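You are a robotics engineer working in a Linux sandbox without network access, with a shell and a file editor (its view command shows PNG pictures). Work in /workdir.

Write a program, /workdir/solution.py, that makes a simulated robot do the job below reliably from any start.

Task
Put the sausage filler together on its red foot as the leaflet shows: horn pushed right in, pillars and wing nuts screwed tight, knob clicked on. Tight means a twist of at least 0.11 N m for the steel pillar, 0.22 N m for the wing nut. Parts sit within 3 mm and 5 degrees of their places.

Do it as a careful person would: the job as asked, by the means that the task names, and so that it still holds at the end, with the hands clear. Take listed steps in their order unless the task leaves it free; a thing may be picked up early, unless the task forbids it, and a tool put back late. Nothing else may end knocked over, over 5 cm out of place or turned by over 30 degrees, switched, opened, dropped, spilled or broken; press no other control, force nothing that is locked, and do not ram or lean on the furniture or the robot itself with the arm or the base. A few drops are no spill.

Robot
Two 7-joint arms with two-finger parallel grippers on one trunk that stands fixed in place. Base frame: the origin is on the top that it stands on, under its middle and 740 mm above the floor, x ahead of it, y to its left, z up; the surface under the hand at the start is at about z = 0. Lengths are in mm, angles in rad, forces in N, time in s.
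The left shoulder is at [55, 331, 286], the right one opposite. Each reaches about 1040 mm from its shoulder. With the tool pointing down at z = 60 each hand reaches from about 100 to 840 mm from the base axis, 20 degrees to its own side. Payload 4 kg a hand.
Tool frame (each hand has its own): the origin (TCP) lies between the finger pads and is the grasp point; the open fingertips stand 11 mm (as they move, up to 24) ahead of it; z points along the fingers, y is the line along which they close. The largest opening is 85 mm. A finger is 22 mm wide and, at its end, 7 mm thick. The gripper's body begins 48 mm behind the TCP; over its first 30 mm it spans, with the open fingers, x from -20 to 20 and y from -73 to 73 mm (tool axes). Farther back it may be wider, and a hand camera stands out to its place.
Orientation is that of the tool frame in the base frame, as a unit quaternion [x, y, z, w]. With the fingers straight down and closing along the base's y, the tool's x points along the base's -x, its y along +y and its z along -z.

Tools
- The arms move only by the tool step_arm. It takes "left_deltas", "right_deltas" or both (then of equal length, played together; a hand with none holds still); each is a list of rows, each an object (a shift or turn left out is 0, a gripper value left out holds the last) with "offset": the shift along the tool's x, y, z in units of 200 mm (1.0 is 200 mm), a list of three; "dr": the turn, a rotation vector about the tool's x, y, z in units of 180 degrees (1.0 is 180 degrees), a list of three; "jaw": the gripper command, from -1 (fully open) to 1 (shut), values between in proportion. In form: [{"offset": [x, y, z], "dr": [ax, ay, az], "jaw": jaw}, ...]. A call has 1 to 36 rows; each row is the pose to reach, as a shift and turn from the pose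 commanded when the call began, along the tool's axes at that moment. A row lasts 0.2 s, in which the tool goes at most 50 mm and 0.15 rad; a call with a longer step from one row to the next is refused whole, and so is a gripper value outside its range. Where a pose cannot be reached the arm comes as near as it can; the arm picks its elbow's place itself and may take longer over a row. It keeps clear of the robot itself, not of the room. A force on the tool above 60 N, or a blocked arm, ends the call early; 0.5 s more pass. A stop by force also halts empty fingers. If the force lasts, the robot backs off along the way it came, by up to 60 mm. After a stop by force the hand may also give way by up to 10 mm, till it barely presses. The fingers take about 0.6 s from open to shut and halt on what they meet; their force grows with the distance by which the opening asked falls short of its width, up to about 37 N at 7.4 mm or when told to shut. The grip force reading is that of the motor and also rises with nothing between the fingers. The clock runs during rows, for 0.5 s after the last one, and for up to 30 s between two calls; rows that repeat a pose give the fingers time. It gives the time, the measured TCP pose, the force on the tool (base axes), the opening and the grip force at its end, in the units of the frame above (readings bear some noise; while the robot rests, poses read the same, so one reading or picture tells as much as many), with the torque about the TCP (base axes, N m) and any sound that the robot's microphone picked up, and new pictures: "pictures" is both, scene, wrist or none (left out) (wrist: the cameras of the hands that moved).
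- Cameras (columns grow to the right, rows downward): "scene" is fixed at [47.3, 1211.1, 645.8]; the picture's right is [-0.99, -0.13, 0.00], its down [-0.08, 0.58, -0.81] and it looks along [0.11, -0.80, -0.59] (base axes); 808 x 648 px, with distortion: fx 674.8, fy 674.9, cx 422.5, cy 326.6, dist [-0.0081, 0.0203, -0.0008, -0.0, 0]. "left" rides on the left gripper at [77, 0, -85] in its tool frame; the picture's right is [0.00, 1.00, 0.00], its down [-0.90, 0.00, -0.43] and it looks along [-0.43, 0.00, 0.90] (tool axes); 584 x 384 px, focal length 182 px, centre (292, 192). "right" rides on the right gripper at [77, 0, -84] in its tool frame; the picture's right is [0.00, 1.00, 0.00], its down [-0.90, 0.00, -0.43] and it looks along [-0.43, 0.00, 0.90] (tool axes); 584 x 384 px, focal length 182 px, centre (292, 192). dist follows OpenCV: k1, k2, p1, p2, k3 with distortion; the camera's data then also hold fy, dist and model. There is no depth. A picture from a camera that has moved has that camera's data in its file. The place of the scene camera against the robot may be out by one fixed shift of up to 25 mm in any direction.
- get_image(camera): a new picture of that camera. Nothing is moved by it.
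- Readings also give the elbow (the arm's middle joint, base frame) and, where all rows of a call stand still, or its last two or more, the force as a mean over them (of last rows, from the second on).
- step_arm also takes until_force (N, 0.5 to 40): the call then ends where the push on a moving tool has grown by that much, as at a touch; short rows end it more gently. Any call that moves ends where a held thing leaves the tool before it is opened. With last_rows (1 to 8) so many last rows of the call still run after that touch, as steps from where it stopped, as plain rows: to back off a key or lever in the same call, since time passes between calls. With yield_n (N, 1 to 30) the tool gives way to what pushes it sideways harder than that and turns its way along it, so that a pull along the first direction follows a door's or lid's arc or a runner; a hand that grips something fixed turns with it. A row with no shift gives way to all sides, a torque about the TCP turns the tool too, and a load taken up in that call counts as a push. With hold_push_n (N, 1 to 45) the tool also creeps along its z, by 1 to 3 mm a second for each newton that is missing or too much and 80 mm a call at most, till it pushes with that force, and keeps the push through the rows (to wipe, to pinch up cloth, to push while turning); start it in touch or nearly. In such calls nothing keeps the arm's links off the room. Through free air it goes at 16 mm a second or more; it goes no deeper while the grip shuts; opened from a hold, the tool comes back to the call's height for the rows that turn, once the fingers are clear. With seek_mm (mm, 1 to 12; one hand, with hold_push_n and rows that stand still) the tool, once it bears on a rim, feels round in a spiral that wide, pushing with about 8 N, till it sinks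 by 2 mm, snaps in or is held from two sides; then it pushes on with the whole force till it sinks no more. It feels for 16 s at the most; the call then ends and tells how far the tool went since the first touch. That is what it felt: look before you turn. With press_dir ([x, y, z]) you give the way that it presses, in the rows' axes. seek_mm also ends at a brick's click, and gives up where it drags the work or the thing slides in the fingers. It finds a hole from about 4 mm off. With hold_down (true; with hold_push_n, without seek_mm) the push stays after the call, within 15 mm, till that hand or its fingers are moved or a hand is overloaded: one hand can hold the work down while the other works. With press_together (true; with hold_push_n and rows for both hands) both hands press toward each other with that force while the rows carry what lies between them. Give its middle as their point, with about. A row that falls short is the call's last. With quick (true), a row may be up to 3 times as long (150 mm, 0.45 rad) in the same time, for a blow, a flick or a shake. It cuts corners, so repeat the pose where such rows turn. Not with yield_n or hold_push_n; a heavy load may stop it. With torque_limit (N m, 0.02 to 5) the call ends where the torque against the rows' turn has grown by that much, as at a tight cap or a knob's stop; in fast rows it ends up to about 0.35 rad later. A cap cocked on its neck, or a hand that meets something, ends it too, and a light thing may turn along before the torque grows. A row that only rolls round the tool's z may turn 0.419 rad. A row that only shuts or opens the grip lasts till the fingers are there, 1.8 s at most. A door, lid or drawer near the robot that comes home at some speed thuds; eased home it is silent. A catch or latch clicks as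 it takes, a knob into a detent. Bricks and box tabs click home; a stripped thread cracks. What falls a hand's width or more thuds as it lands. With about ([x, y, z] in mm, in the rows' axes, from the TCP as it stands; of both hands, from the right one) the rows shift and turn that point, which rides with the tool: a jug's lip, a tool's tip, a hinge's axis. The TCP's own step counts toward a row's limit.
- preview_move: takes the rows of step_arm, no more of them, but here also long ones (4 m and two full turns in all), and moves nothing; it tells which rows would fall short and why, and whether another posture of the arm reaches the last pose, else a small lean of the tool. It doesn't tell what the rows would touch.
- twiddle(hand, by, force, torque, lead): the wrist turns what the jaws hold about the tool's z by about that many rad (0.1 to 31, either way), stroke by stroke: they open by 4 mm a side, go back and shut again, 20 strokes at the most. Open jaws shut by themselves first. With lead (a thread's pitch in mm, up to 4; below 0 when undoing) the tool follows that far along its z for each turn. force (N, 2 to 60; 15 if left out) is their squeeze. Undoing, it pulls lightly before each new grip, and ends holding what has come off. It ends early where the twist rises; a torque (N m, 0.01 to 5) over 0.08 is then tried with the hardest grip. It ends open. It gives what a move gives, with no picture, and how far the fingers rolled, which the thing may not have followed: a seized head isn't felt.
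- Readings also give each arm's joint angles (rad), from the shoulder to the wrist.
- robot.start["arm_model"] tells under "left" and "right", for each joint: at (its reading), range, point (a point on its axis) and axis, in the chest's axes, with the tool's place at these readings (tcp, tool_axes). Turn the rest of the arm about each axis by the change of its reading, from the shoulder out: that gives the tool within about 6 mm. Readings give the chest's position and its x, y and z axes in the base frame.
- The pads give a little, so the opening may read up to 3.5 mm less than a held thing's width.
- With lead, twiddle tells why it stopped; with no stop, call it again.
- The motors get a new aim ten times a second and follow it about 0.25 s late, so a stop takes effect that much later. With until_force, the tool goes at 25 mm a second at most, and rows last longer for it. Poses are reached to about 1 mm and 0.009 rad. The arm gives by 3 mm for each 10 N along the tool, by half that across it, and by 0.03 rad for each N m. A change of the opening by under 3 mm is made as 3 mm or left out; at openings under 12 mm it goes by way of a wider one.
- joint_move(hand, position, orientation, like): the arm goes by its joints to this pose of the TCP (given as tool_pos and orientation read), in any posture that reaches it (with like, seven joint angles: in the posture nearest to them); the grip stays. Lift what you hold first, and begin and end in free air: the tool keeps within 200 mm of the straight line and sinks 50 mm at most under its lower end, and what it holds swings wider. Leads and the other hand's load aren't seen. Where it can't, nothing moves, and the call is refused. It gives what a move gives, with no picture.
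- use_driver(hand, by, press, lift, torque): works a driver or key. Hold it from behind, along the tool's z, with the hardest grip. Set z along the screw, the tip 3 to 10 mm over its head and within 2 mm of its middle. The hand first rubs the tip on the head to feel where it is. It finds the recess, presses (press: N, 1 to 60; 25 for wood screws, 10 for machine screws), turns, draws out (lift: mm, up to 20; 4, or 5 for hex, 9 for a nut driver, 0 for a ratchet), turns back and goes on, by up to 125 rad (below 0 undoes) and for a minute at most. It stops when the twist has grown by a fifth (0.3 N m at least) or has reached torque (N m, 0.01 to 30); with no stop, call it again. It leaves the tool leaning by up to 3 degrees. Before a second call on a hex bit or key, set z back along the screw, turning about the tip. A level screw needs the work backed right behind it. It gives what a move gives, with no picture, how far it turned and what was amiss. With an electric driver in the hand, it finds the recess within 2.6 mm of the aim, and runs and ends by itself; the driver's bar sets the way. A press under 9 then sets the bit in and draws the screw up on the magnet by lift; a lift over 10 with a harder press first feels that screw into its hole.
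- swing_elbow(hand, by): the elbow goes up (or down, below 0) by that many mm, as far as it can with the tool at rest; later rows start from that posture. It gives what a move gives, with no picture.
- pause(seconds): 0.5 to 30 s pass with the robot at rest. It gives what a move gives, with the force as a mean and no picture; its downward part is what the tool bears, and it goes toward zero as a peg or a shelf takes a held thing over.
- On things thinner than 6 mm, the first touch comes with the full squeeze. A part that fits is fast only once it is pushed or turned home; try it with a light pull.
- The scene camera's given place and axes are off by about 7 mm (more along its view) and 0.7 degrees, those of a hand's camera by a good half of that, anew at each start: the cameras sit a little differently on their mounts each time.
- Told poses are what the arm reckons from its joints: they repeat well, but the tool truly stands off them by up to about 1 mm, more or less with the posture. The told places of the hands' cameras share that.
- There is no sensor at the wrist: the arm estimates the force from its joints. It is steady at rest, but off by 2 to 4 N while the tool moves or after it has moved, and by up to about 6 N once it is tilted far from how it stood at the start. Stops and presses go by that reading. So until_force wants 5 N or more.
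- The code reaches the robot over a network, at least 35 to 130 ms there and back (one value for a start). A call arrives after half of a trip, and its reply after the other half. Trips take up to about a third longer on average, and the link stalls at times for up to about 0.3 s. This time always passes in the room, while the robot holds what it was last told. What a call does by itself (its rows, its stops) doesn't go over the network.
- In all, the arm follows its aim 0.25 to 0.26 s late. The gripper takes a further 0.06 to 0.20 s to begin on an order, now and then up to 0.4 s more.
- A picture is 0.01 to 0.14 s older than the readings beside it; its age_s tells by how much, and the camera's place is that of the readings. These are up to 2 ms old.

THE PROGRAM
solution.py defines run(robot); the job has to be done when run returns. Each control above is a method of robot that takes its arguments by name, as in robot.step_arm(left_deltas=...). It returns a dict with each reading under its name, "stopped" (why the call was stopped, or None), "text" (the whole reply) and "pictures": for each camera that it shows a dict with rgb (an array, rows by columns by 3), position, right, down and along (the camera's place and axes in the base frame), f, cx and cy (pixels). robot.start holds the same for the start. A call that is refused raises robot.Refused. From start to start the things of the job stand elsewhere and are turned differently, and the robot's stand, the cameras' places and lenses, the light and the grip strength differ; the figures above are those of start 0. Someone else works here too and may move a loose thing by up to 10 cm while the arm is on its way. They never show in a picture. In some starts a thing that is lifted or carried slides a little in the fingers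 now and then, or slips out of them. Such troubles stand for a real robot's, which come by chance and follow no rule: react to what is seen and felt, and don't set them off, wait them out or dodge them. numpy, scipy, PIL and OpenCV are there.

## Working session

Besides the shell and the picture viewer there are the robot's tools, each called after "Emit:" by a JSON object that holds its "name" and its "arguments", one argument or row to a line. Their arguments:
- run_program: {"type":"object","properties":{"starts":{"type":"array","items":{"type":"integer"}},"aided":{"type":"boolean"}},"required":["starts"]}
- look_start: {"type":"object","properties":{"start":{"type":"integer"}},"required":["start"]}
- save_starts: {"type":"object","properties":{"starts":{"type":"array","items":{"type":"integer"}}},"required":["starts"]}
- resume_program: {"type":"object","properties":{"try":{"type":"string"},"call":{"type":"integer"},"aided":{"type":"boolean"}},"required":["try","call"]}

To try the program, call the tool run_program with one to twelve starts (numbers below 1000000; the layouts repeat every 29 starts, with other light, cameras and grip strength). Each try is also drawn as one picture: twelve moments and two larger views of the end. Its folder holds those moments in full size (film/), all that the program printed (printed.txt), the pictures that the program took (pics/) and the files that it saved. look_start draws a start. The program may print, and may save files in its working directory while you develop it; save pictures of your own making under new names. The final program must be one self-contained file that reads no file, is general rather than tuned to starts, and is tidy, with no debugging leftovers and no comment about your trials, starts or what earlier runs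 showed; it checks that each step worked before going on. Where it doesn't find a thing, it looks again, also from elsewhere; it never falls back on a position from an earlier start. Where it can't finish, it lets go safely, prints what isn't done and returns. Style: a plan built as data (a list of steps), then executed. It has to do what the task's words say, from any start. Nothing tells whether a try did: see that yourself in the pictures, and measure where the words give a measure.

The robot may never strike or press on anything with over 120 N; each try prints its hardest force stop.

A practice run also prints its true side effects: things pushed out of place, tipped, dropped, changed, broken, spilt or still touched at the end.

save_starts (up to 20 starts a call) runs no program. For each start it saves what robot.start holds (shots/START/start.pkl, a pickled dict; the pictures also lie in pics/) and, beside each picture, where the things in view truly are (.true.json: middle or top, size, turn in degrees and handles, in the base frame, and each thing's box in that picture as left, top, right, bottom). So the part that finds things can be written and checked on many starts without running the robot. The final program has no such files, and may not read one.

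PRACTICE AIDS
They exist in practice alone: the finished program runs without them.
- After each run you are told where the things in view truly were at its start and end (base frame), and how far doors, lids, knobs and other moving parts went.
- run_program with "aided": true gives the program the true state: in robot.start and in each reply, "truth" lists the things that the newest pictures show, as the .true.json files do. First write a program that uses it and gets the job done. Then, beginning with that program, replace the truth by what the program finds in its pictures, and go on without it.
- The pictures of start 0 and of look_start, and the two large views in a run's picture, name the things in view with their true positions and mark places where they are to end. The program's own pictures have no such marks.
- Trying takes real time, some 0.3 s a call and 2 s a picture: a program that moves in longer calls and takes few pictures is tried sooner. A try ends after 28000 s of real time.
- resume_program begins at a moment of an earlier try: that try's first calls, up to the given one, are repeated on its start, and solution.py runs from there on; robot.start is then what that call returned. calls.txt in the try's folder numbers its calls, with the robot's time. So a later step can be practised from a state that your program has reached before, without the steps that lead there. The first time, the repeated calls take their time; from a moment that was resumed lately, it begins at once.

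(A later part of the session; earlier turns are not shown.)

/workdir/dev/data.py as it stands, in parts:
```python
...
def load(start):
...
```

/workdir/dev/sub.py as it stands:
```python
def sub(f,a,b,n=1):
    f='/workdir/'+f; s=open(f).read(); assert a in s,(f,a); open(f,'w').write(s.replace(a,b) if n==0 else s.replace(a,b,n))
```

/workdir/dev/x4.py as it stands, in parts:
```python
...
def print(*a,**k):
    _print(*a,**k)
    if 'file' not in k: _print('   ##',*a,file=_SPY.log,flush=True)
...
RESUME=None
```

```bash
cd /workdir; cat > dev/log.py <<'E'
import sys,glob,re
n=int(sys.argv[1]); d=glob.glob(f'/workdir/runs/{n:03d}_*')[0]
L=open(d+'/spy.txt').read().split('\n')
a,b=(int(sys.argv[2]),int(sys.argv[3])) if len(sys.argv)>3 else (0,10**9)
mode=sys.argv[4] if len(sys.argv)>4 else 'all'
k=0
for l in L:
    m=re.match(r'(\d+) ',l)
    if m: k=int(m.group(1))
    if not a<=k<=b: continue
    if m and (mode=='notes' or ('get_image' in l)): continue
    l=l.replace('step_arm ','').replace("'left_deltas'",'L').replace("'right_deltas'",'R').replace("'",'').replace(', ',',').replace('np.float64','')
    l=re.sub(r'position: \[.*?\],like.*?\}','}',l); l=re.sub(r' +',' ',l)
    print((f'{k}' if not m else '')+l[:330])
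E
python3 dev/log.py 36 30 112
```

```text
31 44.9 {L: 2} p=[285.8,749.0,329.8] F=[1.4,-1.8,-1.4] T=[0.31,0.02,-0.01] w=85.1 g=0.1 q=-0.89,0.24,0.13,1.54,0.11,1.15,2.56 
33 46.0 {L: 2} p=[335.8,810.7,329.3] F=[1.3,-1.6,-1.9] T=[0.27,-0.07,0.08] w=85.1 g=0.1 q=-0.85,0.38,0.14,1.37,0.16,1.11,2.49 
35 47.2 {L: 2} p=[284.1,870.1,331.0] F=[0.6,0.0,-1.8] T=[0.04,0.0,0.01] w=85.1 g=0.1 q=-0.96,0.38,0.16,1.41,0.18,0.95,2.59 
36 # > climb 
37 None preview_move {L: 8} every row is in reach
38 49.7 {L: 8} p=[278.3,856.3,318.8] F=[1.0,-0.2,-1.3] T=[-0.01,0.05,0.12] w=85.1 g=0.1 q=-1.11,0.65,0.16,0.89,-0.10,1.60,2.46 
39 58.3 joint_move {hand: left,} p=[309.5,679.8,359.5] F=[0.9,0.8,-1.8] T=[-0.24,-0.11,-0.01] w=85.1 g=0.1 q=-0.91,0.28,0.07,1.36,-0.02,1.50,0.02 
40 63.9 joint_move {hand: right,} p=[334.6,29.7,330.0] F=[0.3,0.0,1.1] T=[-0.01,0.03,0.04] w=85.1 g=0.0 q=0.93,0.34,0.01,1.37,-0.01,1.43,0.66 
42 65.0 {R: 2} p=[284.9,-30.2,329.9] F=[0.9,-1.0,0.7] T=[-0.02,0.21,0.03] w=85.1 g=0.0 q=0.92,0.16,-0.01,1.61,0.00,1.37,0.64 
44 66.3 {R: 2} p=[335.0,-89.9,331.0] F=[0.6,1.2,0.5] T=[-0.24,0.39,0.04] w=85.1 g=0.0 q=0.77,0.13,0.07,1.64,-0.01,1.37,0.86 
46 68.1 {R: 2} p=[286.0,-149.1,329.6] F=[0.9,1.0,1.3] T=[-0.35,0.26,0.11] w=85.1 g=0.0 q=0.74,-0.04,0.07,1.83,0.01,1.36,0.89 
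48 69.3 {R: 2} p=[335.4,-210.6,329.2] F=[0.1,0.0,1.2] T=[-0.06,0.12,0.08] w=85.1 g=0.1 q=0.61,-0.02,0.21,1.81,-0.00,1.36,1.17 
50 70.4 {R: 2} p=[284.7,-270.0,330.7] F=[0.4,0.0,0.6] T=[0.03,0.21,-0.09] w=85.1 g=0.1 q=0.62,-0.21,0.28,1.96,0.06,1.38,1.22 
52 72.2 {R: 2} p=[333.6,-329.2,329.7] F=[0.4,-1.6,1.1] T=[0.19,0.09,0.09] w=85.1 g=0.0 q=0.53,-0.10,0.47,1.87,0.05,1.37,1.50 
54 73.4 {R: 2} p=[284.7,-390.0,330.6] F=[-0.1,-0.1,2.1] T=[-0.06,0.05,-0.02] w=85.1 g=0.0 q=0.46,-0.24,0.56,1.96,0.12,1.39,1.64 
56 74.5 {R: 2} p=[335.8,-450.8,329.5] F=[0.3,1.4,-0.1] T=[-0.32,0.2,-0.01] w=85.1 g=0.1 q=0.40,-0.04,0.79,1.82,0.04,1.36,1.95 
58 76.4 {R: 2} p=[285.0,-509.5,330.0] F=[0.8,0.0,0.0] T=[-0.08,0.23,-0.01] w=85.1 g=0.0 q=0.31,-0.12,0.89,1.86,0.09,1.36,2.13 
59 # > climb 
60 None preview_move {R: 3} every row is in reach
61 78.0 {R: 3} p=[285.5,-510.1,319.7] F=[1.1,-0.3,-0.2] T=[-0.08,0.16,-0.09] w=85.1 g=0.0 q=0.29,-0.10,0.90,1.88,0.07,1.33,2.05 
62 81.4 joint_move {hand: right,} p=[335.9,-570.0,330.5] F=[0.0,0.3,1.5] T=[-0.28,0.09,-0.01] w=85.1 g=0.0 q=-0.69,0.14,0.03,1.64,0.00,1.37,2.29 
64 82.5 {R: 2} p=[284.4,-630.9,329.1] F=[0.0,0.1,0.5] T=[-0.15,0.05,0.06] w=85.1 g=0.0 q=-0.82,0.14,0.11,1.64,0.01,1.33,2.50 
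66 84.4 {R: 2} p=[334.3,-689.2,331.5] F=[1.3,0.4,-0.1] T=[-0.24,0.21,-0.03] w=85.1 g=0.0 q=-0.77,0.25,0.10,1.50,0.08,1.27,2.42 
68 86.3 {R: 2} p=[286.6,-749.9,329.5] F=[1.3,0.1,-0.3] T=[-0.06,0.34,-0.04] w=85.1 g=0.1 q=-0.87,0.25,0.15,1.53,0.11,1.15,2.55 
70 88.2 {R: 2} p=[333.5,-810.2,330.0] F=[2.3,1.4,-1.1] T=[-0.28,0.44,-0.17] w=85.1 g=0.0 q=-0.84,0.37,0.15,1.39,0.15,1.10,2.49 
72 90.0 {R: 2} p=[287.5,-870.0,330.3] F=[0.0,1.3,-0.9] T=[-0.34,0.17,0.11] w=85.1 g=0.2 q=-0.94,0.38,0.18,1.40,0.16,0.96,2.60 
73 # search foot (array([304.,-33., 38.]),no truth)
73 # > circle 
73 # > climb 
74 None preview_move {R: 8} every row is in reach
75 102.7 {R: 8} p=[279.5,-855.6,319.9] F=[-0.3,0.4,0.2] T=[-0.16,-0.03,0.12] w=85.1 g=0.0 q=-1.10,0.65,0.17,0.89,-0.10,1.61,2.47 
76 117.2 joint_move {hand: right,} p=[312.5,-32.9,320.1] F=[-0.1,0.6,0.7] T=[-0.22,-0.12,0.01] w=85.1 g=0.0 q=0.87,0.20,0.00,1.59,0.01,1.35,-2.30 
77 123.3 {R: 27,until_force: 9} p=[311.3,-33.3,188.4] F=[-0.6,0.0,1.2] T=[-0.22,-0.01,-0.06] w=85.1 g=0.1 q=0.86,0.33,-0.00,1.87,-0.01,0.94,-2.29 
77 # feel False short [-0.99 -0.01 -0.6 ] 
78 124.1 {R: 1} p=[313.0,-33.8,186.0] F=[0.4,1.0,-0.4] T=[-0.37,0.17,0.04] w=85.1 g=0.0 q=0.87,0.33,0.00,1.88,0.01,0.92,-2.31 
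80 126.6 {R: 4} p=[311.8,-33.9,185.6] F=[0.2,0.6,1.7] T=[-0.19,0.11,0.06] w=85.1 g=0.0 q=0.08,0.63,-1.20,1.86,0.67,1.12,-1.43 
82 128.7 {R: 4} p=[312.0,-33.7,185.8] F=[-0.8,0.8,0.8] T=[-0.3,0.02,-0.03] w=85.1 g=0.0 q=0.03,1.02,-1.67,1.85,1.02,1.50,-0.26 
84 130.8 {R: 4} p=[312.3,-33.9,185.5] F=[0.5,1.4,0.3] T=[-0.42,0.2,0.02] w=85.1 g=0.1 q=0.11,1.28,-1.93,1.86,1.18,1.81,1.10 
85 # fit foot n=10 sup=0.74 moved [-2.16 3.29 -0. ] no truth
85 # > circle 
85 # > climb 
86 None preview_move {R: 11} every row is in reach
87 135.4 {R: 11} p=[312.0,-33.0,320.0] F=[0.3,0.6,-0.4] T=[-0.31,0.04,-0.07] w=85.1 g=0.0 q=0.01,0.79,-1.75,1.57,0.79,1.70,0.26 
88 140.6 joint_move {hand: right,} p=[309.8,-679.6,359.5] F=[1.0,0.4,1.6] T=[-0.22,0.23,-0.16] w=85.1 g=0.1 q=-0.96,0.28,-0.02,1.36,0.01,1.50,0.00 
89 147.9 joint_move {hand: left,} p=[310.1,-30.1,320.0] F=[1.0,-0.2,-0.7] T=[-0.05,0.2,0.04] w=85.1 g=0.1 q=0.92,0.31,-0.06,1.44,0.02,1.39,2.29 
90 154.0 {L: 27,until_force: 9} p=[310.1,-29.6,189.1] F=[0.5,-0.7,0.4] T=[-0.09,-0.07,0.1] w=85.1 g=0.0 q=0.93,0.43,-0.05,1.72,0.02,1.00,2.28 
90 # feel False short [-0.04 0.38 0.1 ] 
91 154.8 {L: 1} p=[310.1,-29.8,184.8] F=[0.7,-0.6,0.1] T=[0.03,-0.06,0.09] w=85.1 g=0.1 q=0.92,0.43,-0.05,1.72,0.02,0.99,2.29 
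93 156.8 {L: 4} p=[309.6,-30.6,185.5] F=[-0.1,-0.6,-1.7] T=[0.03,-0.1,-0.08] w=85.1 g=0.1 q=1.70,0.65,1.17,1.75,-0.65,1.18,1.40 
95 158.9 {L: 4} p=[310.2,-30.5,185.4] F=[0.8,0.4,-1.3] T=[-0.13,-0.01,0.02] w=85.1 g=0.0 q=1.79,0.97,1.63,1.75,-0.97,1.51,0.16 
97 161.1 {L: 4} p=[310.6,-30.7,185.4] F=[0.4,-0.4,-0.9] T=[0.05,-0.18,0.17] w=85.1 g=0.2 q=1.76,1.20,1.88,1.75,-1.14,1.78,-1.23 
98 # fit foot n=9 sup=0.70 moved [ 0.21 -0.16 -0. ] no truth
98 # search block (array([363.,122., 8.]),err [ 0.1 0.03 -5. ] yaw 176.8/-3.0 tilt 0.0/0 z0 [0.0,25.0])
98 # search horn (array([334.,198., 13.]),err [-0.86 0.1 -0.36] yaw -9.9/-100.0 tilt 0.0/90 z0 [0.0,25.0])
98 # search pillar (array([333.,124., 88.]),err [ 0.09 -0.01 0.2 ] yaw 0.6/-93.0 tilt 0.0/0 z0 [16.0,161.0])
98 # search pillar (array([393.,121., 88.]),err [-0.19 0.54 0.2 ] yaw -1.1/-93.0 tilt 0.0/0 z0 [16.0,161.0])
98 # search ring (array([ 142.,-192., 4.]),err [0.04 0.55 0. ] yaw -0.0/25.0 tilt 0.0/0 z0 [0.0,8.0])
98 # search barrel (array([141.,-92., 45.]),err [-0.36 -0.57 0. ] yaw -0.0/-75.0 tilt 0.0/0 z0 [0.0,90.0])
98 # search piston (array([ 205.,-300., 66.]),err [ 0.13 -0.07 0. ] yaw -0.0/8.0 tilt 0.0/0 z0 [0.0,132.0])
98 # search crossbar (array([150.,134., 7.]),err [-0.31 -0.16 0. ] yaw 165.4/-15.0 tilt 0.0/0 z0 [0.0,14.0])
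98 # search nut (array([320.,260., 10.]),err [-0.57 -0.84 -0.75] yaw 35.1/-146.0 tilt 0.0/0 z0 [0.0,21.0])
98 # search nut (array([452.,199., 10.]),err [-0.7 -0.71 -0.75] yaw 79.2/79.0 tilt 0.0/0 z0 [0.0,21.0])
98 # search buffer (array([ 285.,-308., 7.]),err [0. 0.17 0. ] yaw -0.0/-113.0 tilt 0.0/0 z0 [0.0,14.0])
98 # search knob (array([ 374.,-192., 16.]),err [ 1.1 -0.59 -0.5 ] yaw -0.0/-12.0 tilt 0.0/0 z0 [0.0,33.0])
98 # =========== STEP 0 horn at spy call 98
98 # > review 
98 # > climb 
99 None preview_move {L: 10} every row is in reach
100 193.9 {L: 10} p=[311.0,-29.6,319.9] F=[0.6,0.3,-3.0] T=[-0.27,-0.04,0.11] w=85.1 g=0.1 q=1.78,0.81,1.75,1.48,-0.82,1.77,-0.43 
101 201.6 joint_move {hand: left,} p=[310.0,679.9,359.7] F=[1.4,-0.1,-1.0] T=[-0.03,-0.04,0.09] w=85.1 g=0.1 q=-0.96,0.28,-0.01,1.35,0.00,1.51,0.00 
102 207.1 joint_move {hand: right,} p=[301.9,-5.6,319.8] F=[1.1,0.2,1.0] T=[-0.17,0.11,-0.02] w=85.1 g=0.1 q=0.89,0.24,-0.05,1.55,0.01,1.36,-0.01 
103 # fit pillar n=1 sup=0.65 moved [ 0.12 -0.02 0. ] err [ 0.22 -0.04 0.2 ] yaw -5.6/-93.0 tilt 0.0/0 z0 [16.0,161.0]
103 # fit pillar n=1 sup=0.53 moved [ 0.32 -0.26 0. ] err [0.13 0.27 0.2 ] yaw -3.9/-93.0 tilt 0.0/0 z0 [16.0,161.0]
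103 # fit barrel n=1 sup=0.75 moved [-0.77 0.41 0. ] err [-1.13 -0.17 0. ] yaw -0.0/-75.0 tilt 0.0/0 z0 [0.0,90.0]
103 # > take horn right tilt 30 fits False [334.14 198.1 0.14]->[ 270. -210.13 0.14]
104 None preview_move {R: 21} every row is in reach
105 212.3 {R: 21} p=[338.2,197.4,195.5] F=[-0.4,0.8,0.6] T=[-0.29,-0.08,0.09] w=85.1 g=0.1 q=1.20,0.76,-0.28,1.26,0.76,1.25,1.27 
106 # fit horn n=1 sup=0.74 moved [0.16 0.46 0. ] err [-0.7 0.56 -0.36] yaw -10.1/-100.0 tilt 0.0/90 z0 [0.0,25.0]
107 213.7 {R: 1} p=[338.9,197.7,196.0] F=[0.4,1.6,0.2] T=[-0.59,0.11,0.01] w=40.9 g=0.2 q=1.20,0.76,-0.28,1.25,0.76,1.26,1.28 
108 220.9 {R: 33,until_force: 9} p=[339.1,197.9,31.5] F=[-0.2,0.1,0.4] T=[-0.35,0.14,0.15] w=40.9 g=0.1 q=1.24,0.99,-0.20,1.37,0.88,0.98,1.03 
108 # feel False short [ 0.6 0.09 -0.28] 
109 221.7 {R: 1} p=[338.2,198.0,27.7] F=[-0.1,1.8,1.3] T=[-0.39,-0.05,0.02] w=40.9 g=0.0 q=1.24,0.99,-0.20,1.38,0.89,0.97,1.03 
110 222.9 {R: 1} p=[338.0,198.0,28.0] F=[-0.4,1.9,1.7] T=[-0.35,-0.11,0.03] w=28.8 g=34.1 q=1.24,0.99,-0.20,1.38,0.89,0.97,1.03 
110 # > set_down 
110 # > bring 
111 224.6 {R: 5} p=[338.5,197.3,208.5] F=[0.4,1.1,0.2] T=[-0.39,0.11,0.02] w=28.8 g=33.7 q=1.19,0.75,-0.29,1.24,0.76,1.28,1.29 
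112 None preview_move {R: 25} every row is in reach
```

```bash
cd /workdir; python3 dev/log.py 36 112 150; python3 - <<'E'
import pickle
r=pickle.load(open('runs/036_start47/r0096.pkl','rb')); print({k:v for k,v in r.items() if k not in('pictures','truth','text')})
E
```

```text
112 None preview_move {R: 25} every row is in reach
113 230.3 {R: 25} p=[266.5,-209.4,206.2] F=[0.0,0.6,0.2] T=[-0.12,0.04,-0.01] w=28.8 g=33.8 q=0.55,0.35,0.30,1.95,-0.23,1.38,-0.13 
114 237.5 {R: 33,until_force: 9} p=[266.0,-211.2,45.9] F=[-0.2,0.2,0.8] T=[-0.13,0.09,-0.1] w=28.8 g=33.5 q=0.49,0.70,0.25,2.09,-0.36,0.92,0.04 
114 # feel False short [-0.26 -1.07 -0.1 ] [ 269.74 -211.28 18.04]
115 238.3 {R: 1} p=[267.0,-209.5,42.8] F=[0.3,-0.4,1.3] T=[0.02,-0.06,-0.1] w=28.8 g=33.6 q=0.48,0.72,0.24,2.09,-0.38,0.91,0.05 
115 # > see_cargo 
116 # fit horn n=1 sup=0.68 moved [-0.56 -0.58 -0.15] err [ 0.38 -0.03 0.12] yaw 179.4/90.0 tilt 0.2/90 z0 [15.0,40.0]
116 # fit horn n=1 sup=0.70 moved [-1.8 -0.52 -0.85] err [-0.86 0.02 -0.58] yaw 179.4/90.0 tilt 0.5/90 z0 [15.0,40.0]
116 # fit horn n=1 sup=0.58 moved [-0.78 -0.47 4.05] err [ 0.16 0.08 -0.68] yaw 179.3/90.0 tilt 1.6/90 z0 [15.0,40.0]
116 # fit horn n=1 sup=0.35 moved [ 2.35 -0.32 4.29] err [ 3.29 0.23 -5.44] yaw 179.1/90.0 tilt 1.4/90 z0 [15.0,40.0]
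117 239.3 {R: 1} p=[266.3,-209.5,35.9] F=[1.1,-0.5,0.5] T=[-0.04,0.15,0.04] w=28.8 g=34.1 q=0.49,0.73,0.24,2.09,-0.38,0.89,0.05 
118 241.1 {R: 5,until_force: 5} p=[266.7,-209.4,27.7] F=[1.3,0.9,1.6] T=[-0.03,0.12,-0.03] w=28.8 g=34.6 q=0.49,0.75,0.23,2.09,-0.38,0.87,0.06 stopped in row 5 (right hand): the force on the tool changed by as much as was asked; the commanded pose now lies on the rows line,as far along as the tool got
118 # feel True short [-0.11 0.17 1.55] [ 269.88 -210.1 -0.3 ]
118 # > let_go 
119 242.3 {R: 1} p=[266.7,-209.5,27.7] F=[1.0,0.4,0.9] T=[-0.19,0.06,-0.05] w=41.7 g=0.0 q=0.48,0.75,0.23,2.10,-0.39,0.86,0.06 
119 # > review 
119 # > climb 
120 245.1 {R: 1} p=[267.2,-210.1,70.9] F=[1.0,-0.4,-1.0] T=[-0.11,0.34,0.09] w=41.7 g=0.1 q=0.50,0.64,0.26,2.09,-0.34,0.97,0.02 
121 None preview_move {R: 11} every row is in reach
122 248.2 {R: 11} p=[294.1,-193.4,319.4] F=[0.1,0.9,0.4] T=[-0.27,0.02,-0.13] w=85.1 g=0.1 q=0.72,-0.08,0.18,1.90,0.02,1.33,0.04 
123 253.3 joint_move {hand: right,} p=[310.2,-680.0,359.8] F=[0.0,0.0,-0.2] T=[-0.14,0.07,0.06] w=85.1 g=0.0 q=-0.93,0.28,0.04,1.36,-0.01,1.51,0.01 
124 259.3 joint_move {hand: left,} p=[280.6,-104.1,320.3] F=[2.0,-0.1,-1.0] T=[-0.09,0.2,0.06] w=85.1 g=0.1 q=1.08,0.43,-0.03,1.26,0.01,1.45,-0.01 
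125 # fit barrel n=1 sup=0.64 moved [ 1.21 -1.05 0. ] err [ 0.08 -1.21 0. ] yaw -0.0/-75.0 tilt 0.0/0 z0 [0.0,90.0]
125 # fit piston n=1 sup=0.58 moved [-0.18 -1.15 0. ] err [-0.05 -1.22 0. ] yaw -0.0/8.0 tilt 0.0/0 z0 [0.0,132.0]
125 # > take horn left tilt 0 fits True [ 270. -210.13 0.14]->[221.35 -30.05 21.5 ]
126 None preview_move {L: 11} every row is in reach
127 262.4 {L: 11} p=[256.5,-210.7,103.7] F=[0.4,0.4,0.0] T=[-0.2,-0.17,-0.04] w=85.1 g=0.0 q=1.33,0.81,0.21,1.30,-0.18,1.04,-1.09 
128 # fit horn n=1 sup=0.58 moved [0.08 0.69 0. ] err [ 0.08 0.56 -0.36] yaw -179.7/90.0 tilt 0.0/90 z0 [0.0,25.0]
129 263.9 {L: 1} p=[257.7,-209.3,104.1] F=[0.7,-0.2,-1.2] T=[-0.07,-0.13,0.13] w=40.9 g=0.1 q=1.33,0.81,0.22,1.31,-0.18,1.04,-1.10 
130 267.5 {L: 15,until_force: 9} p=[257.0,-209.7,29.5] F=[0.4,0.2,-0.2] T=[-0.01,0.07,0.12] w=40.9 g=0.0 q=1.32,0.92,0.19,1.36,-0.20,0.88,-1.08 
130 # feel False short [-0.08 -0.2 -0.56] 
131 268.3 {L: 1} p=[257.0,-209.2,26.9] F=[0.8,-0.5,-0.3] T=[0.06,-0.01,0.03] w=40.9 g=0.1 q=1.32,0.92,0.19,1.37,-0.20,0.87,-1.08 
132 269.5 {L: 1} p=[257.1,-209.2,26.7] F=[0.9,-0.5,-0.4] T=[0.03,0.0,0.03] w=28.8 g=33.4 q=1.32,0.92,0.19,1.37,-0.20,0.87,-1.08 
132 # > insert 
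132 # > bring 
133 270.8 {L: 3} p=[256.7,-209.8,130.4] F=[0.6,-0.9,-1.0] T=[0.16,0.0,0.0] w=28.8 g=33.9 q=1.33,0.78,0.21,1.28,-0.17,1.09,-1.10 
134 None preview_move {L: 26} left hand would fall short: row 25,26 (row 25: the arm would meet the robots body; short by 0.0 mm and 0.349 rad; another posture of the arm reaches the last pose)
134 ## horn: the left arm cannot go that way
134 # > recover 
134 # > see_cargo 
135 # fit horn n=1 sup=0.66 moved [0.74 0.2 0.21] err [ 0.23 -0.65 0.07] yaw -179.8/90.0 tilt 1.3/90 z0 [103.0,128.0]
135 # fit horn n=1 sup=0.66 moved [0.61 0.21 0.03] err [ 0.09 -0.64 -0.11] yaw -179.8/90.0 tilt 1.2/90 z0 [103.0,128.0]
135 # fit horn n=1 sup=0.66 moved [0.55 0.2 4.94] err [ 0.03 -0.65 -0.19] yaw -179.8/90.0 tilt 1.2/90 z0 [103.0,128.0]
135 # fit horn n=1 sup=0.59 moved [-0.19 0.17 8.31] err [-0.7 -0.68 -1.83] yaw -179.7/90.0 tilt 0.3/90 z0 [103.0,128.0]
135 # > set_down 
135 # > bring 
136 None preview_move {L: 26} left hand would fall short: row 25,26 (row 25: the arm would meet the robots body; short by 0.0 mm and 0.628 rad; another posture of the arm reaches the last pose)
136 ## horn: the left arm cannot go that way
136 # > recover 
136 # > see_cargo 
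137 # fit horn n=1 sup=0.66 moved [-0.01 0.04 0.01] err [0.09 0.34 0.11] yaw -179.8/90.0 tilt 1.4/90 z0 [103.0,129.0]
137 # fit horn n=1 sup=0.66 moved [-0.09 0.04 -0.09] err [0.01 0.34 0.01] yaw -179.8/90.0 tilt 1.3/90 z0 [103.0,129.0]
137 # fit horn n=1 sup=0.66 moved [-0.2 0.04 4.76] err [-0.1 0.34 -0.14] yaw -179.8/90.0 tilt 1.2/90 z0 [103.0,129.0]
137 # fit horn n=1 sup=0.41 moved [0.73 0.06 6.5 ] err [ 0.83 0.36 -3.4 ] yaw -179.8/90.0 tilt 5.9/90 z0 [103.0,129.0]
137 # > set_down 
137 # > bring 
138 None preview_move {L: 26} left hand would fall short: row 25,26 (row 25: the arm would meet the robots body; short by 0.0 mm and 0.646 rad; another posture of the arm reaches the last pose)
138 ## horn: the left arm cannot go that way
138 # > recover 
138 # > see_cargo 
139 # fit horn n=1 sup=0.66 moved [-0. 0.01 0.01] err [ 0.22 -0.64 0.05] yaw -179.8/90.0 tilt 1.4/90 z0 [103.0,128.0]
139 # fit horn n=1 sup=0.66 moved [-0.18 0.01 -0.2 ] err [ 0.05 -0.64 -0.17] yaw -179.8/90.0 tilt 1.2/90 z0 [103.0,128.0]
139 # fit horn n=1 sup=0.66 moved [-0.23 0.01 4.72] err [-0. -0.63 -0.25] yaw -179.8/90.0 tilt 1.2/90 z0 [103.0,128.0]
139 # fit horn n=1 sup=0.40 moved [0.6 0.02 6.81] err [ 0.83 -0.62 -3.16] yaw -179.8/90.0 tilt 5.3/90 z0 [103.0,128.0]
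139 # > set_down 
139 # > bring 
140 None preview_move {L: 26} left hand would fall short: row 25,26 (row 25: the arm would meet the robots body; short by 0.0 mm and 0.646 rad; another posture of the arm reaches the last pose)
140 ## horn: the left arm cannot go that way
140 # > recover 
140 # > see_cargo 
141 # fit horn n=1 sup=0.66 moved [-0.02 0.01 0.01] err [ 0.14 -0.6 -0.02] yaw -179.8/90.0 tilt 1.4/90 z0 [103.0,128.0]
141 # fit horn n=1 sup=0.67 moved [-0.2 0.01 -0.21] err [-0.04 -0.6 -0.24] yaw -179.8/90.0 tilt 1.2/90 z0 [103.0,128.0]
141 # fit horn n=1 sup=0.67 moved [-0.25 0.02 4.71] err [-0.09 -0.59 -0.32] yaw -179.8/90.0 tilt 1.2/90 z0 [103.0,128.0]
141 # fit horn n=1 sup=0.41 moved [0.51 0.02 6.67] err [ 0.67 -0.59 -3.36] yaw -179.8/90.0 tilt 5.2/90 z0 [103.0,128.0]
141 # > set_down 
141 # > bring 
142 None preview_move {L: 26} left hand would fall short: row 25,26 (row 25: the arm would meet the robots body; short by 0.0 mm and 0.646 rad; another posture of the arm reaches the last pose)
142 ## horn: the left arm cannot go that way
142 # > recover 
142 # > see_cargo 
143 # fit horn n=1 sup=0.66 moved [0.01 0.02 0.02] err [ 0.27 -0.48 0.02] yaw -179.8/90.0 tilt 1.4/90 z0 [103.0,128.0]
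143 # fit horn n=1 sup=0.66 moved [-0.13 0.02 -0.16] err [ 0.13 -0.48 -0.16] yaw -179.8/90.0 tilt 1.3/90 z0 [103.0,128.0]
143 # fit horn n=1 sup=0.66 moved [-0.2 0.02 4.74] err [ 0.06 -0.47 -0.26] yaw -179.8/90.0 tilt 1.2/90 z0 [103.0,128.0]
143 # fit horn n=1 sup=0.41 moved [0.58 0.01 6.89] err [ 0.83 -0.48 -3.1 ] yaw -179.8/90.0 tilt 5.2/90 z0 [103.0,128.0]
143 # > set_down 
143 # > bring 
144 None preview_move {L: 26} left hand would fall short: row 25,26 (row 25: the arm would meet the robots body; short by 0.0 mm and 0.646 rad; another posture of the arm reaches the last pose)
144 ## horn: the left arm cannot go that way
144 ## Stopped,as the horn could not be fitted. Not done: horn,pillar,pillar,ring,barrel,piston,crossbar,nut,nut,buffer,knob.
145 278.5 {L: 27,until_force: 5} p=[256.9,-209.8,26.8] F=[0.8,-0.9,-0.2] T=[0.04,-0.03,-0.02] w=28.8 g=33.2 q=1.31,0.92,0.18,1.37,-0.19,0.87,-1.08 stopped in row 24 (left hand): the force on the tool changed by as much as was asked; the commanded pose now lies on the rows line,as far along as the tool got
145 # feel True short [ 0.2 0. 26.8] [ 270.89 -209.58 0.5 ]
145 # > let_go 
146 279.5 {L: 1} p=[256.9,-209.7,26.7] F=[0.9,-1.1,-0.7] T=[0.06,-0.03,-0.02] w=41.2 g=0.1 q=1.31,0.92,0.18,1.37,-0.19,0.87,-1.08 
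146 # > climb 
147 280.3 {L: 1} p=[256.7,-209.2,68.1] F=[0.5,-0.2,-0.2] T=[0.0,-0.1,-0.02] w=41.2 g=0.1 q=1.32,0.86,0.19,1.35,-0.18,0.95,-1.09 
148 None preview_move {L: 9} every row is in reach
149 283.4 {L: 9} p=[318.8,-178.5,320.2] F=[1.0,-0.7,-2.5] T=[0.06,0.06,0.05] w=85.1 g=0.1 q=1.18,0.66,0.20,0.89,-0.13,1.61,-1.01 
149
{'stopped': None, 'taken': ''}
```

View /workdir/runs/036_start47/film.png

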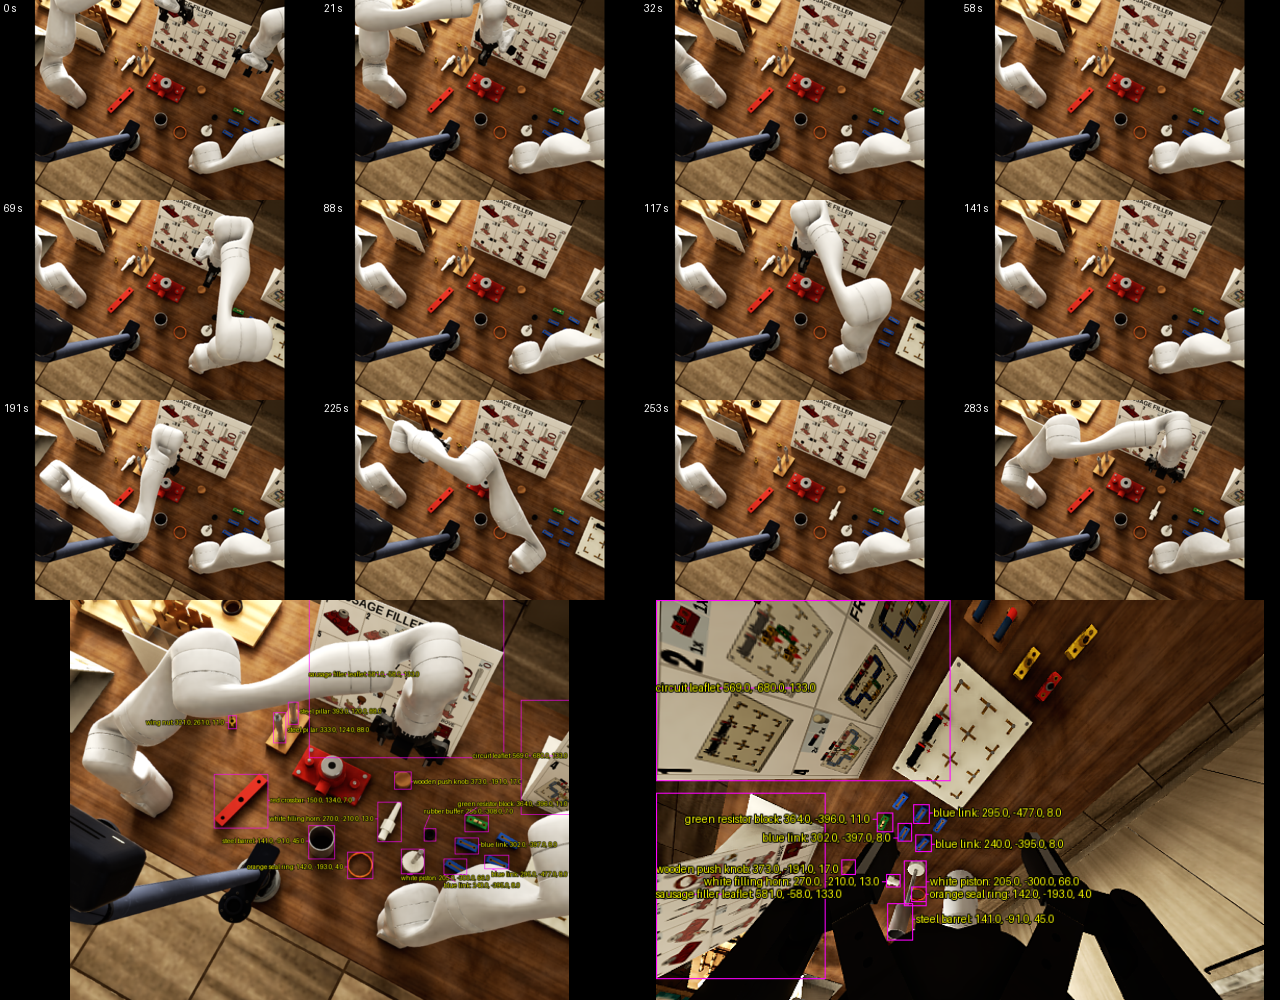

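```bash
cd /workdir
grep -h "q=" runs/025*/spy.txt | sed -e 's/F=.*w=/w=/' | cut -c1-170 | head -40; python3 - <<'E'
import pickle
r=pickle.load(open('runs/036_start47/start.pkl','rb')); print(r['arm_model'])
E
```

```text
{'left': {'at': [0.58032, 0.48189, -0.1508, 1.00479, 0.06964, 1.65876, 2.43229], 'range': [[-3.05433, 3.05433], [-2.19911, 2.19911], [-3.05433, 3.05433], [0.03491, 2.53073], [-3.05433, 3.05433], [-2.04204, 2.04204], [-3.05433, 3.05433]], 'point': [[60.0, 330.0, -128.3], [62.9, 334.5, 0.0], [148.0, 286.4, 186.5], [225.4, 228.1, 373.3], [378.9, 88.3, 392.2], [459.0, 19.6, 401.6], [458.9, 19.3, 234.1]], 'axis': [[0.0, 0.0, -1.0], [0.5483, 0.8363, 0.0], [0.3876, -0.2541, 0.8861], [0.6534, 0.7538, -0.0696], [0.7567, -0.6477, 0.0884], [0.6503, 0.7597, -0.0002], [0.0003, -0.0006, -1.0]], 'slides': [False, False, False, False, False, False, False], 'tcp': [459.0, 19.2, 92.1], 'tool_axes': [[-1.0, -0.0014, -0.0003], [-0.0014, 1.0, -0.0006], [0.0003, -0.0006, -1.0]]}, 'right': {'at': [-0.88715, 0.63949, -1.5687, 1.62246, 0.64036, 1.52681, 2.42793], 'range': [[-3.05433, 3.05433], [-2.19911, 2.19911], [-3.05433, 3.05433], [0.03491, 2.53073], [-3.05433, 3.05433], [-2.04204, 2.04204], [-3.05433, 3.05433]], 'point': [[60.0, -330.0, -128.3], [55.8, -333.4, 0.0], [130.2, -434.7, 168.9], [206.3, -528.1, 341.5], [360.6, -387.9, 336.4], [440.5, -318.6, 331.8], [440.6, -318.3, 164.4]], 'axis': [[0.0, 0.0, 1.0], [0.7752, 0.6317, 0.0], [-0.3769, 0.4626, -0.8024], [-0.5052, 0.6234, 0.5967], [-0.7558, -0.6534, 0.0428], [-0.654, 0.7565, -0.0002], [-0.0011, -0.0007, 1.0]], 'slides': [False, False, False, False, False, False, False], 'tcp': [440.8, -318.2, 22.3], 'tool_axes': [[-1.0, 0.0007, -0.0011], [0.0007, 1.0, 0.0007], [0.0011, 0.0007, -1.0]]}}
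```

```bash
cd /workdir; python3 - <<'E'
import pickle,glob
for n in ('025','026'):
    d=glob.glob(f'runs/{n}*')[0]
    print(open(d+'/spy.txt').read()[:1500])
    for f in sorted(glob.glob(d+'/r*.pkl'))[:3]:
        r=pickle.load(open(f,'rb')); print(f,r.get('left_joint angles'))
E
grep -n "joint angles" runs/026*/calls.txt | head -3; head -c 600 runs/026*/calls.txt
```

```text
   # keys ['stopped', 'text', 't', 'chest position', 'chest axes', 'taken', 'truth', 'pictures', 'arm_model']
1 None get_image {'camera': 'left'}   taken
2 790.3 step_arm {'left_deltas': 5} p=[310.2, 131.9, 208.5] F=[1.3, -0.2, -2.5] T=[0.15, -0.01, -0.17] w=3.9 g=33.6 q7=2.108 
3 792.6 step_arm {'left_deltas': 1} p=[309.9, 132.1, 206.8] F=[0.3, -0.6, 1.6] T=[0.17, -0.2, -0.26] w=48.1 g=0.1 q7=2.108 
4 795.7 step_arm {'left_deltas': 8} p=[309.9, 131.8, 210.0] F=[2.2, 1.2, 2.1] T=[-0.15, 0.18, -0.22] w=48.1 g=0.1 q7=-0.283 
5 797.0 step_arm {'left_deltas': 1} p=[311.2, 132.2, 209.1] F=[1.1, 0.3, 2.6] T=[-0.22, -0.03, -0.06] w=3.9 g=32.9 q7=-0.272 
6 800.7 step_arm {'left_deltas': 16, 'torque_limit': 0.3} p=[310.5, 131.9, 208.1] F=[-1.8, -0.5, 0.8] T=[0.0, -0.05, -0.14] w=3.9 g=32.9 q7=2.459 
7 None get_image {'camera': 'left'}   taken
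   # TRUE [([173.0, 397.0, 11.0], 56.0, 0, [0.0, 21.0]), ([310.0, 132.0, 183.0], 10.0, 0, [173.0, 194.0])]
8 801.9 step_arm {'left_deltas': 1} p=[311.5, 132.0, 208.4] F=[0.4, -0.5, 1.2] T=[0.02, -0.03, -0.14] w=48.1 g=0.0 q7=2.466 
9 805.0 step_arm {'left_deltas': 8} p=[310.7, 132.1, 209.3] F=[1.2, -0.5, 3.0] T=[-0.01, 0.01, -0.18] w=48.1 g=0.1 q7=0.093 
10 806.2 step_arm {'left_deltas': 1} p=[310.4, 131.7, 208.5] F=[-0.8, -0.7, 1.4] T=[0.23, -0.1, -0.2] w=3.9 g=33.1 q7=0.098 
11 810.4 step_arm {'left_deltas': 16, 'torque_limit': 0.3} p=[310.9, 131.7, 207.6] F=[2.0, 3.7, 3.2] T=[-0.28, -0.27, -0.11] w=3.9 g=33.2 q7=2.553 
12 None get_image {'came
runs/025_start35/r0001.pkl None
runs/025_start35/r0007.pkl None
runs/025_start35/r0012.pkl None
   # keys ['stopped', 'text', 't', 'chest position', 'chest axes', 'taken', 'truth', 'pictures', 'arm_model']
1 None get_image {'camera': 'left'}   taken
2 855.3 step_arm {'left_deltas': 6} p=[310.7, 132.0, 205.7] F=[0.7, 0.6, 2.5] T=[-0.13, 0.09, -0.1] w=3.9 g=33.7 q7=2.545 
3 856.4 step_arm {'left_deltas': 1} p=[310.9, 132.1, 206.5] F=[1.1, 0.8, 1.2] T=[-0.06, 0.11, -0.23] w=48.1 g=0.1 q7=2.555 
4 859.4 step_arm {'left_deltas': 8} p=[311.1, 132.5, 205.9] F=[0.8, 0.4, -0.3] T=[0.06, -0.01, -0.27] w=48.1 g=0.0 q7=0.185 
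5 860.7 step_arm {'left_deltas': 1} p=[309.6, 131.5, 207.0] F=[0.8, 0.4, -0.5] T=[-0.13, -0.06, -0.3] w=3.9 g=33.7 q7=0.185 
6 868.8 step_arm {'left_deltas': 32, 'torque_limit': 0.5} p=[311.5, 131.7, 206.4] F=[2.5, 2.9, 1.5] T=[0.13, -0.13, -0.03] w=3.9 g=33.5 q7=2.548 
7 None get_image {'camera': 'left'}   taken
   # yaw 12.1 [ 0.13 -0.13 -0.03] 3.9 [(-86.0, [30.0, 175.0]), (-168.0, [170.0, 191.0])]
8 870.1 step_arm {'left_deltas': 1} p=[310.0, 131.3, 206.9] F=[1.0, 0.6, 1.8] T=[-0.04, -0.03, -0.09] w=48.1 g=0.1 q7=2.564 
9 873.1 step_arm {'left_deltas': 8} p=[310.1, 131.6, 206.9] F=[0.3, 1.8, 1.8] T=[-0.08, -0.05, -0.18] w=48.1 g=0.1 q7=0.211 
10 874.4 step_arm {'left_deltas': 1} p=[310.7, 132.2, 205.4] F=[0.7, 0.3, 0.8] T=[0.0, 0.06, -0.03] w=3.9 g=33.3 q7=0.213 
11 881.3 step_arm {'left_deltas': 32, 'torque_limit': 0.5} p=[310.4, 132.2, 204.9] F=[0.2, 1.8, 3.5] T=[-0.27, 0.05, -0.01] w=3.9 g=33.1 q7=2.573 
12 None get_image {'camera': 'left'}   taken
   # 
runs/026_start35/r0001.pkl None
runs/026_start35/r0007.pkl None
runs/026_start35/r0012.pkl None
1 4.3 s step_arm
2 6.6 s step_arm
3 7.3 s step_arm
4 7.4 s get_image
5 10.3 s step_arm
6 10.4 s get_image
7 13.4 s step_arm
8 13.4 s get_image
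9 16.4 s step_arm
10 16.4 s get_image
11 24.5 s step_arm
12 25.8 s step_arm
13 25.9 s get_image
14 27.3 s step_arm
15 28.2 s step_arm
16 29.0 s step_arm
17 29.7 s step_arm
18 30.7 s step_arm
19 33.8 s step_arm
20 33.9 s get_image
21 34.0 s get_image
22 34.7 s step_arm
23 35.5 s step_arm
24 36.2 s step_arm
25 36.3 s get_image
26 37.9 s step_arm
27 38.0 s get_image
28 48.1 s step_arm
29 48.2 s get_image
30 108.0 s twiddle
31 144.3 s twiddle
32 144.3 s get
```

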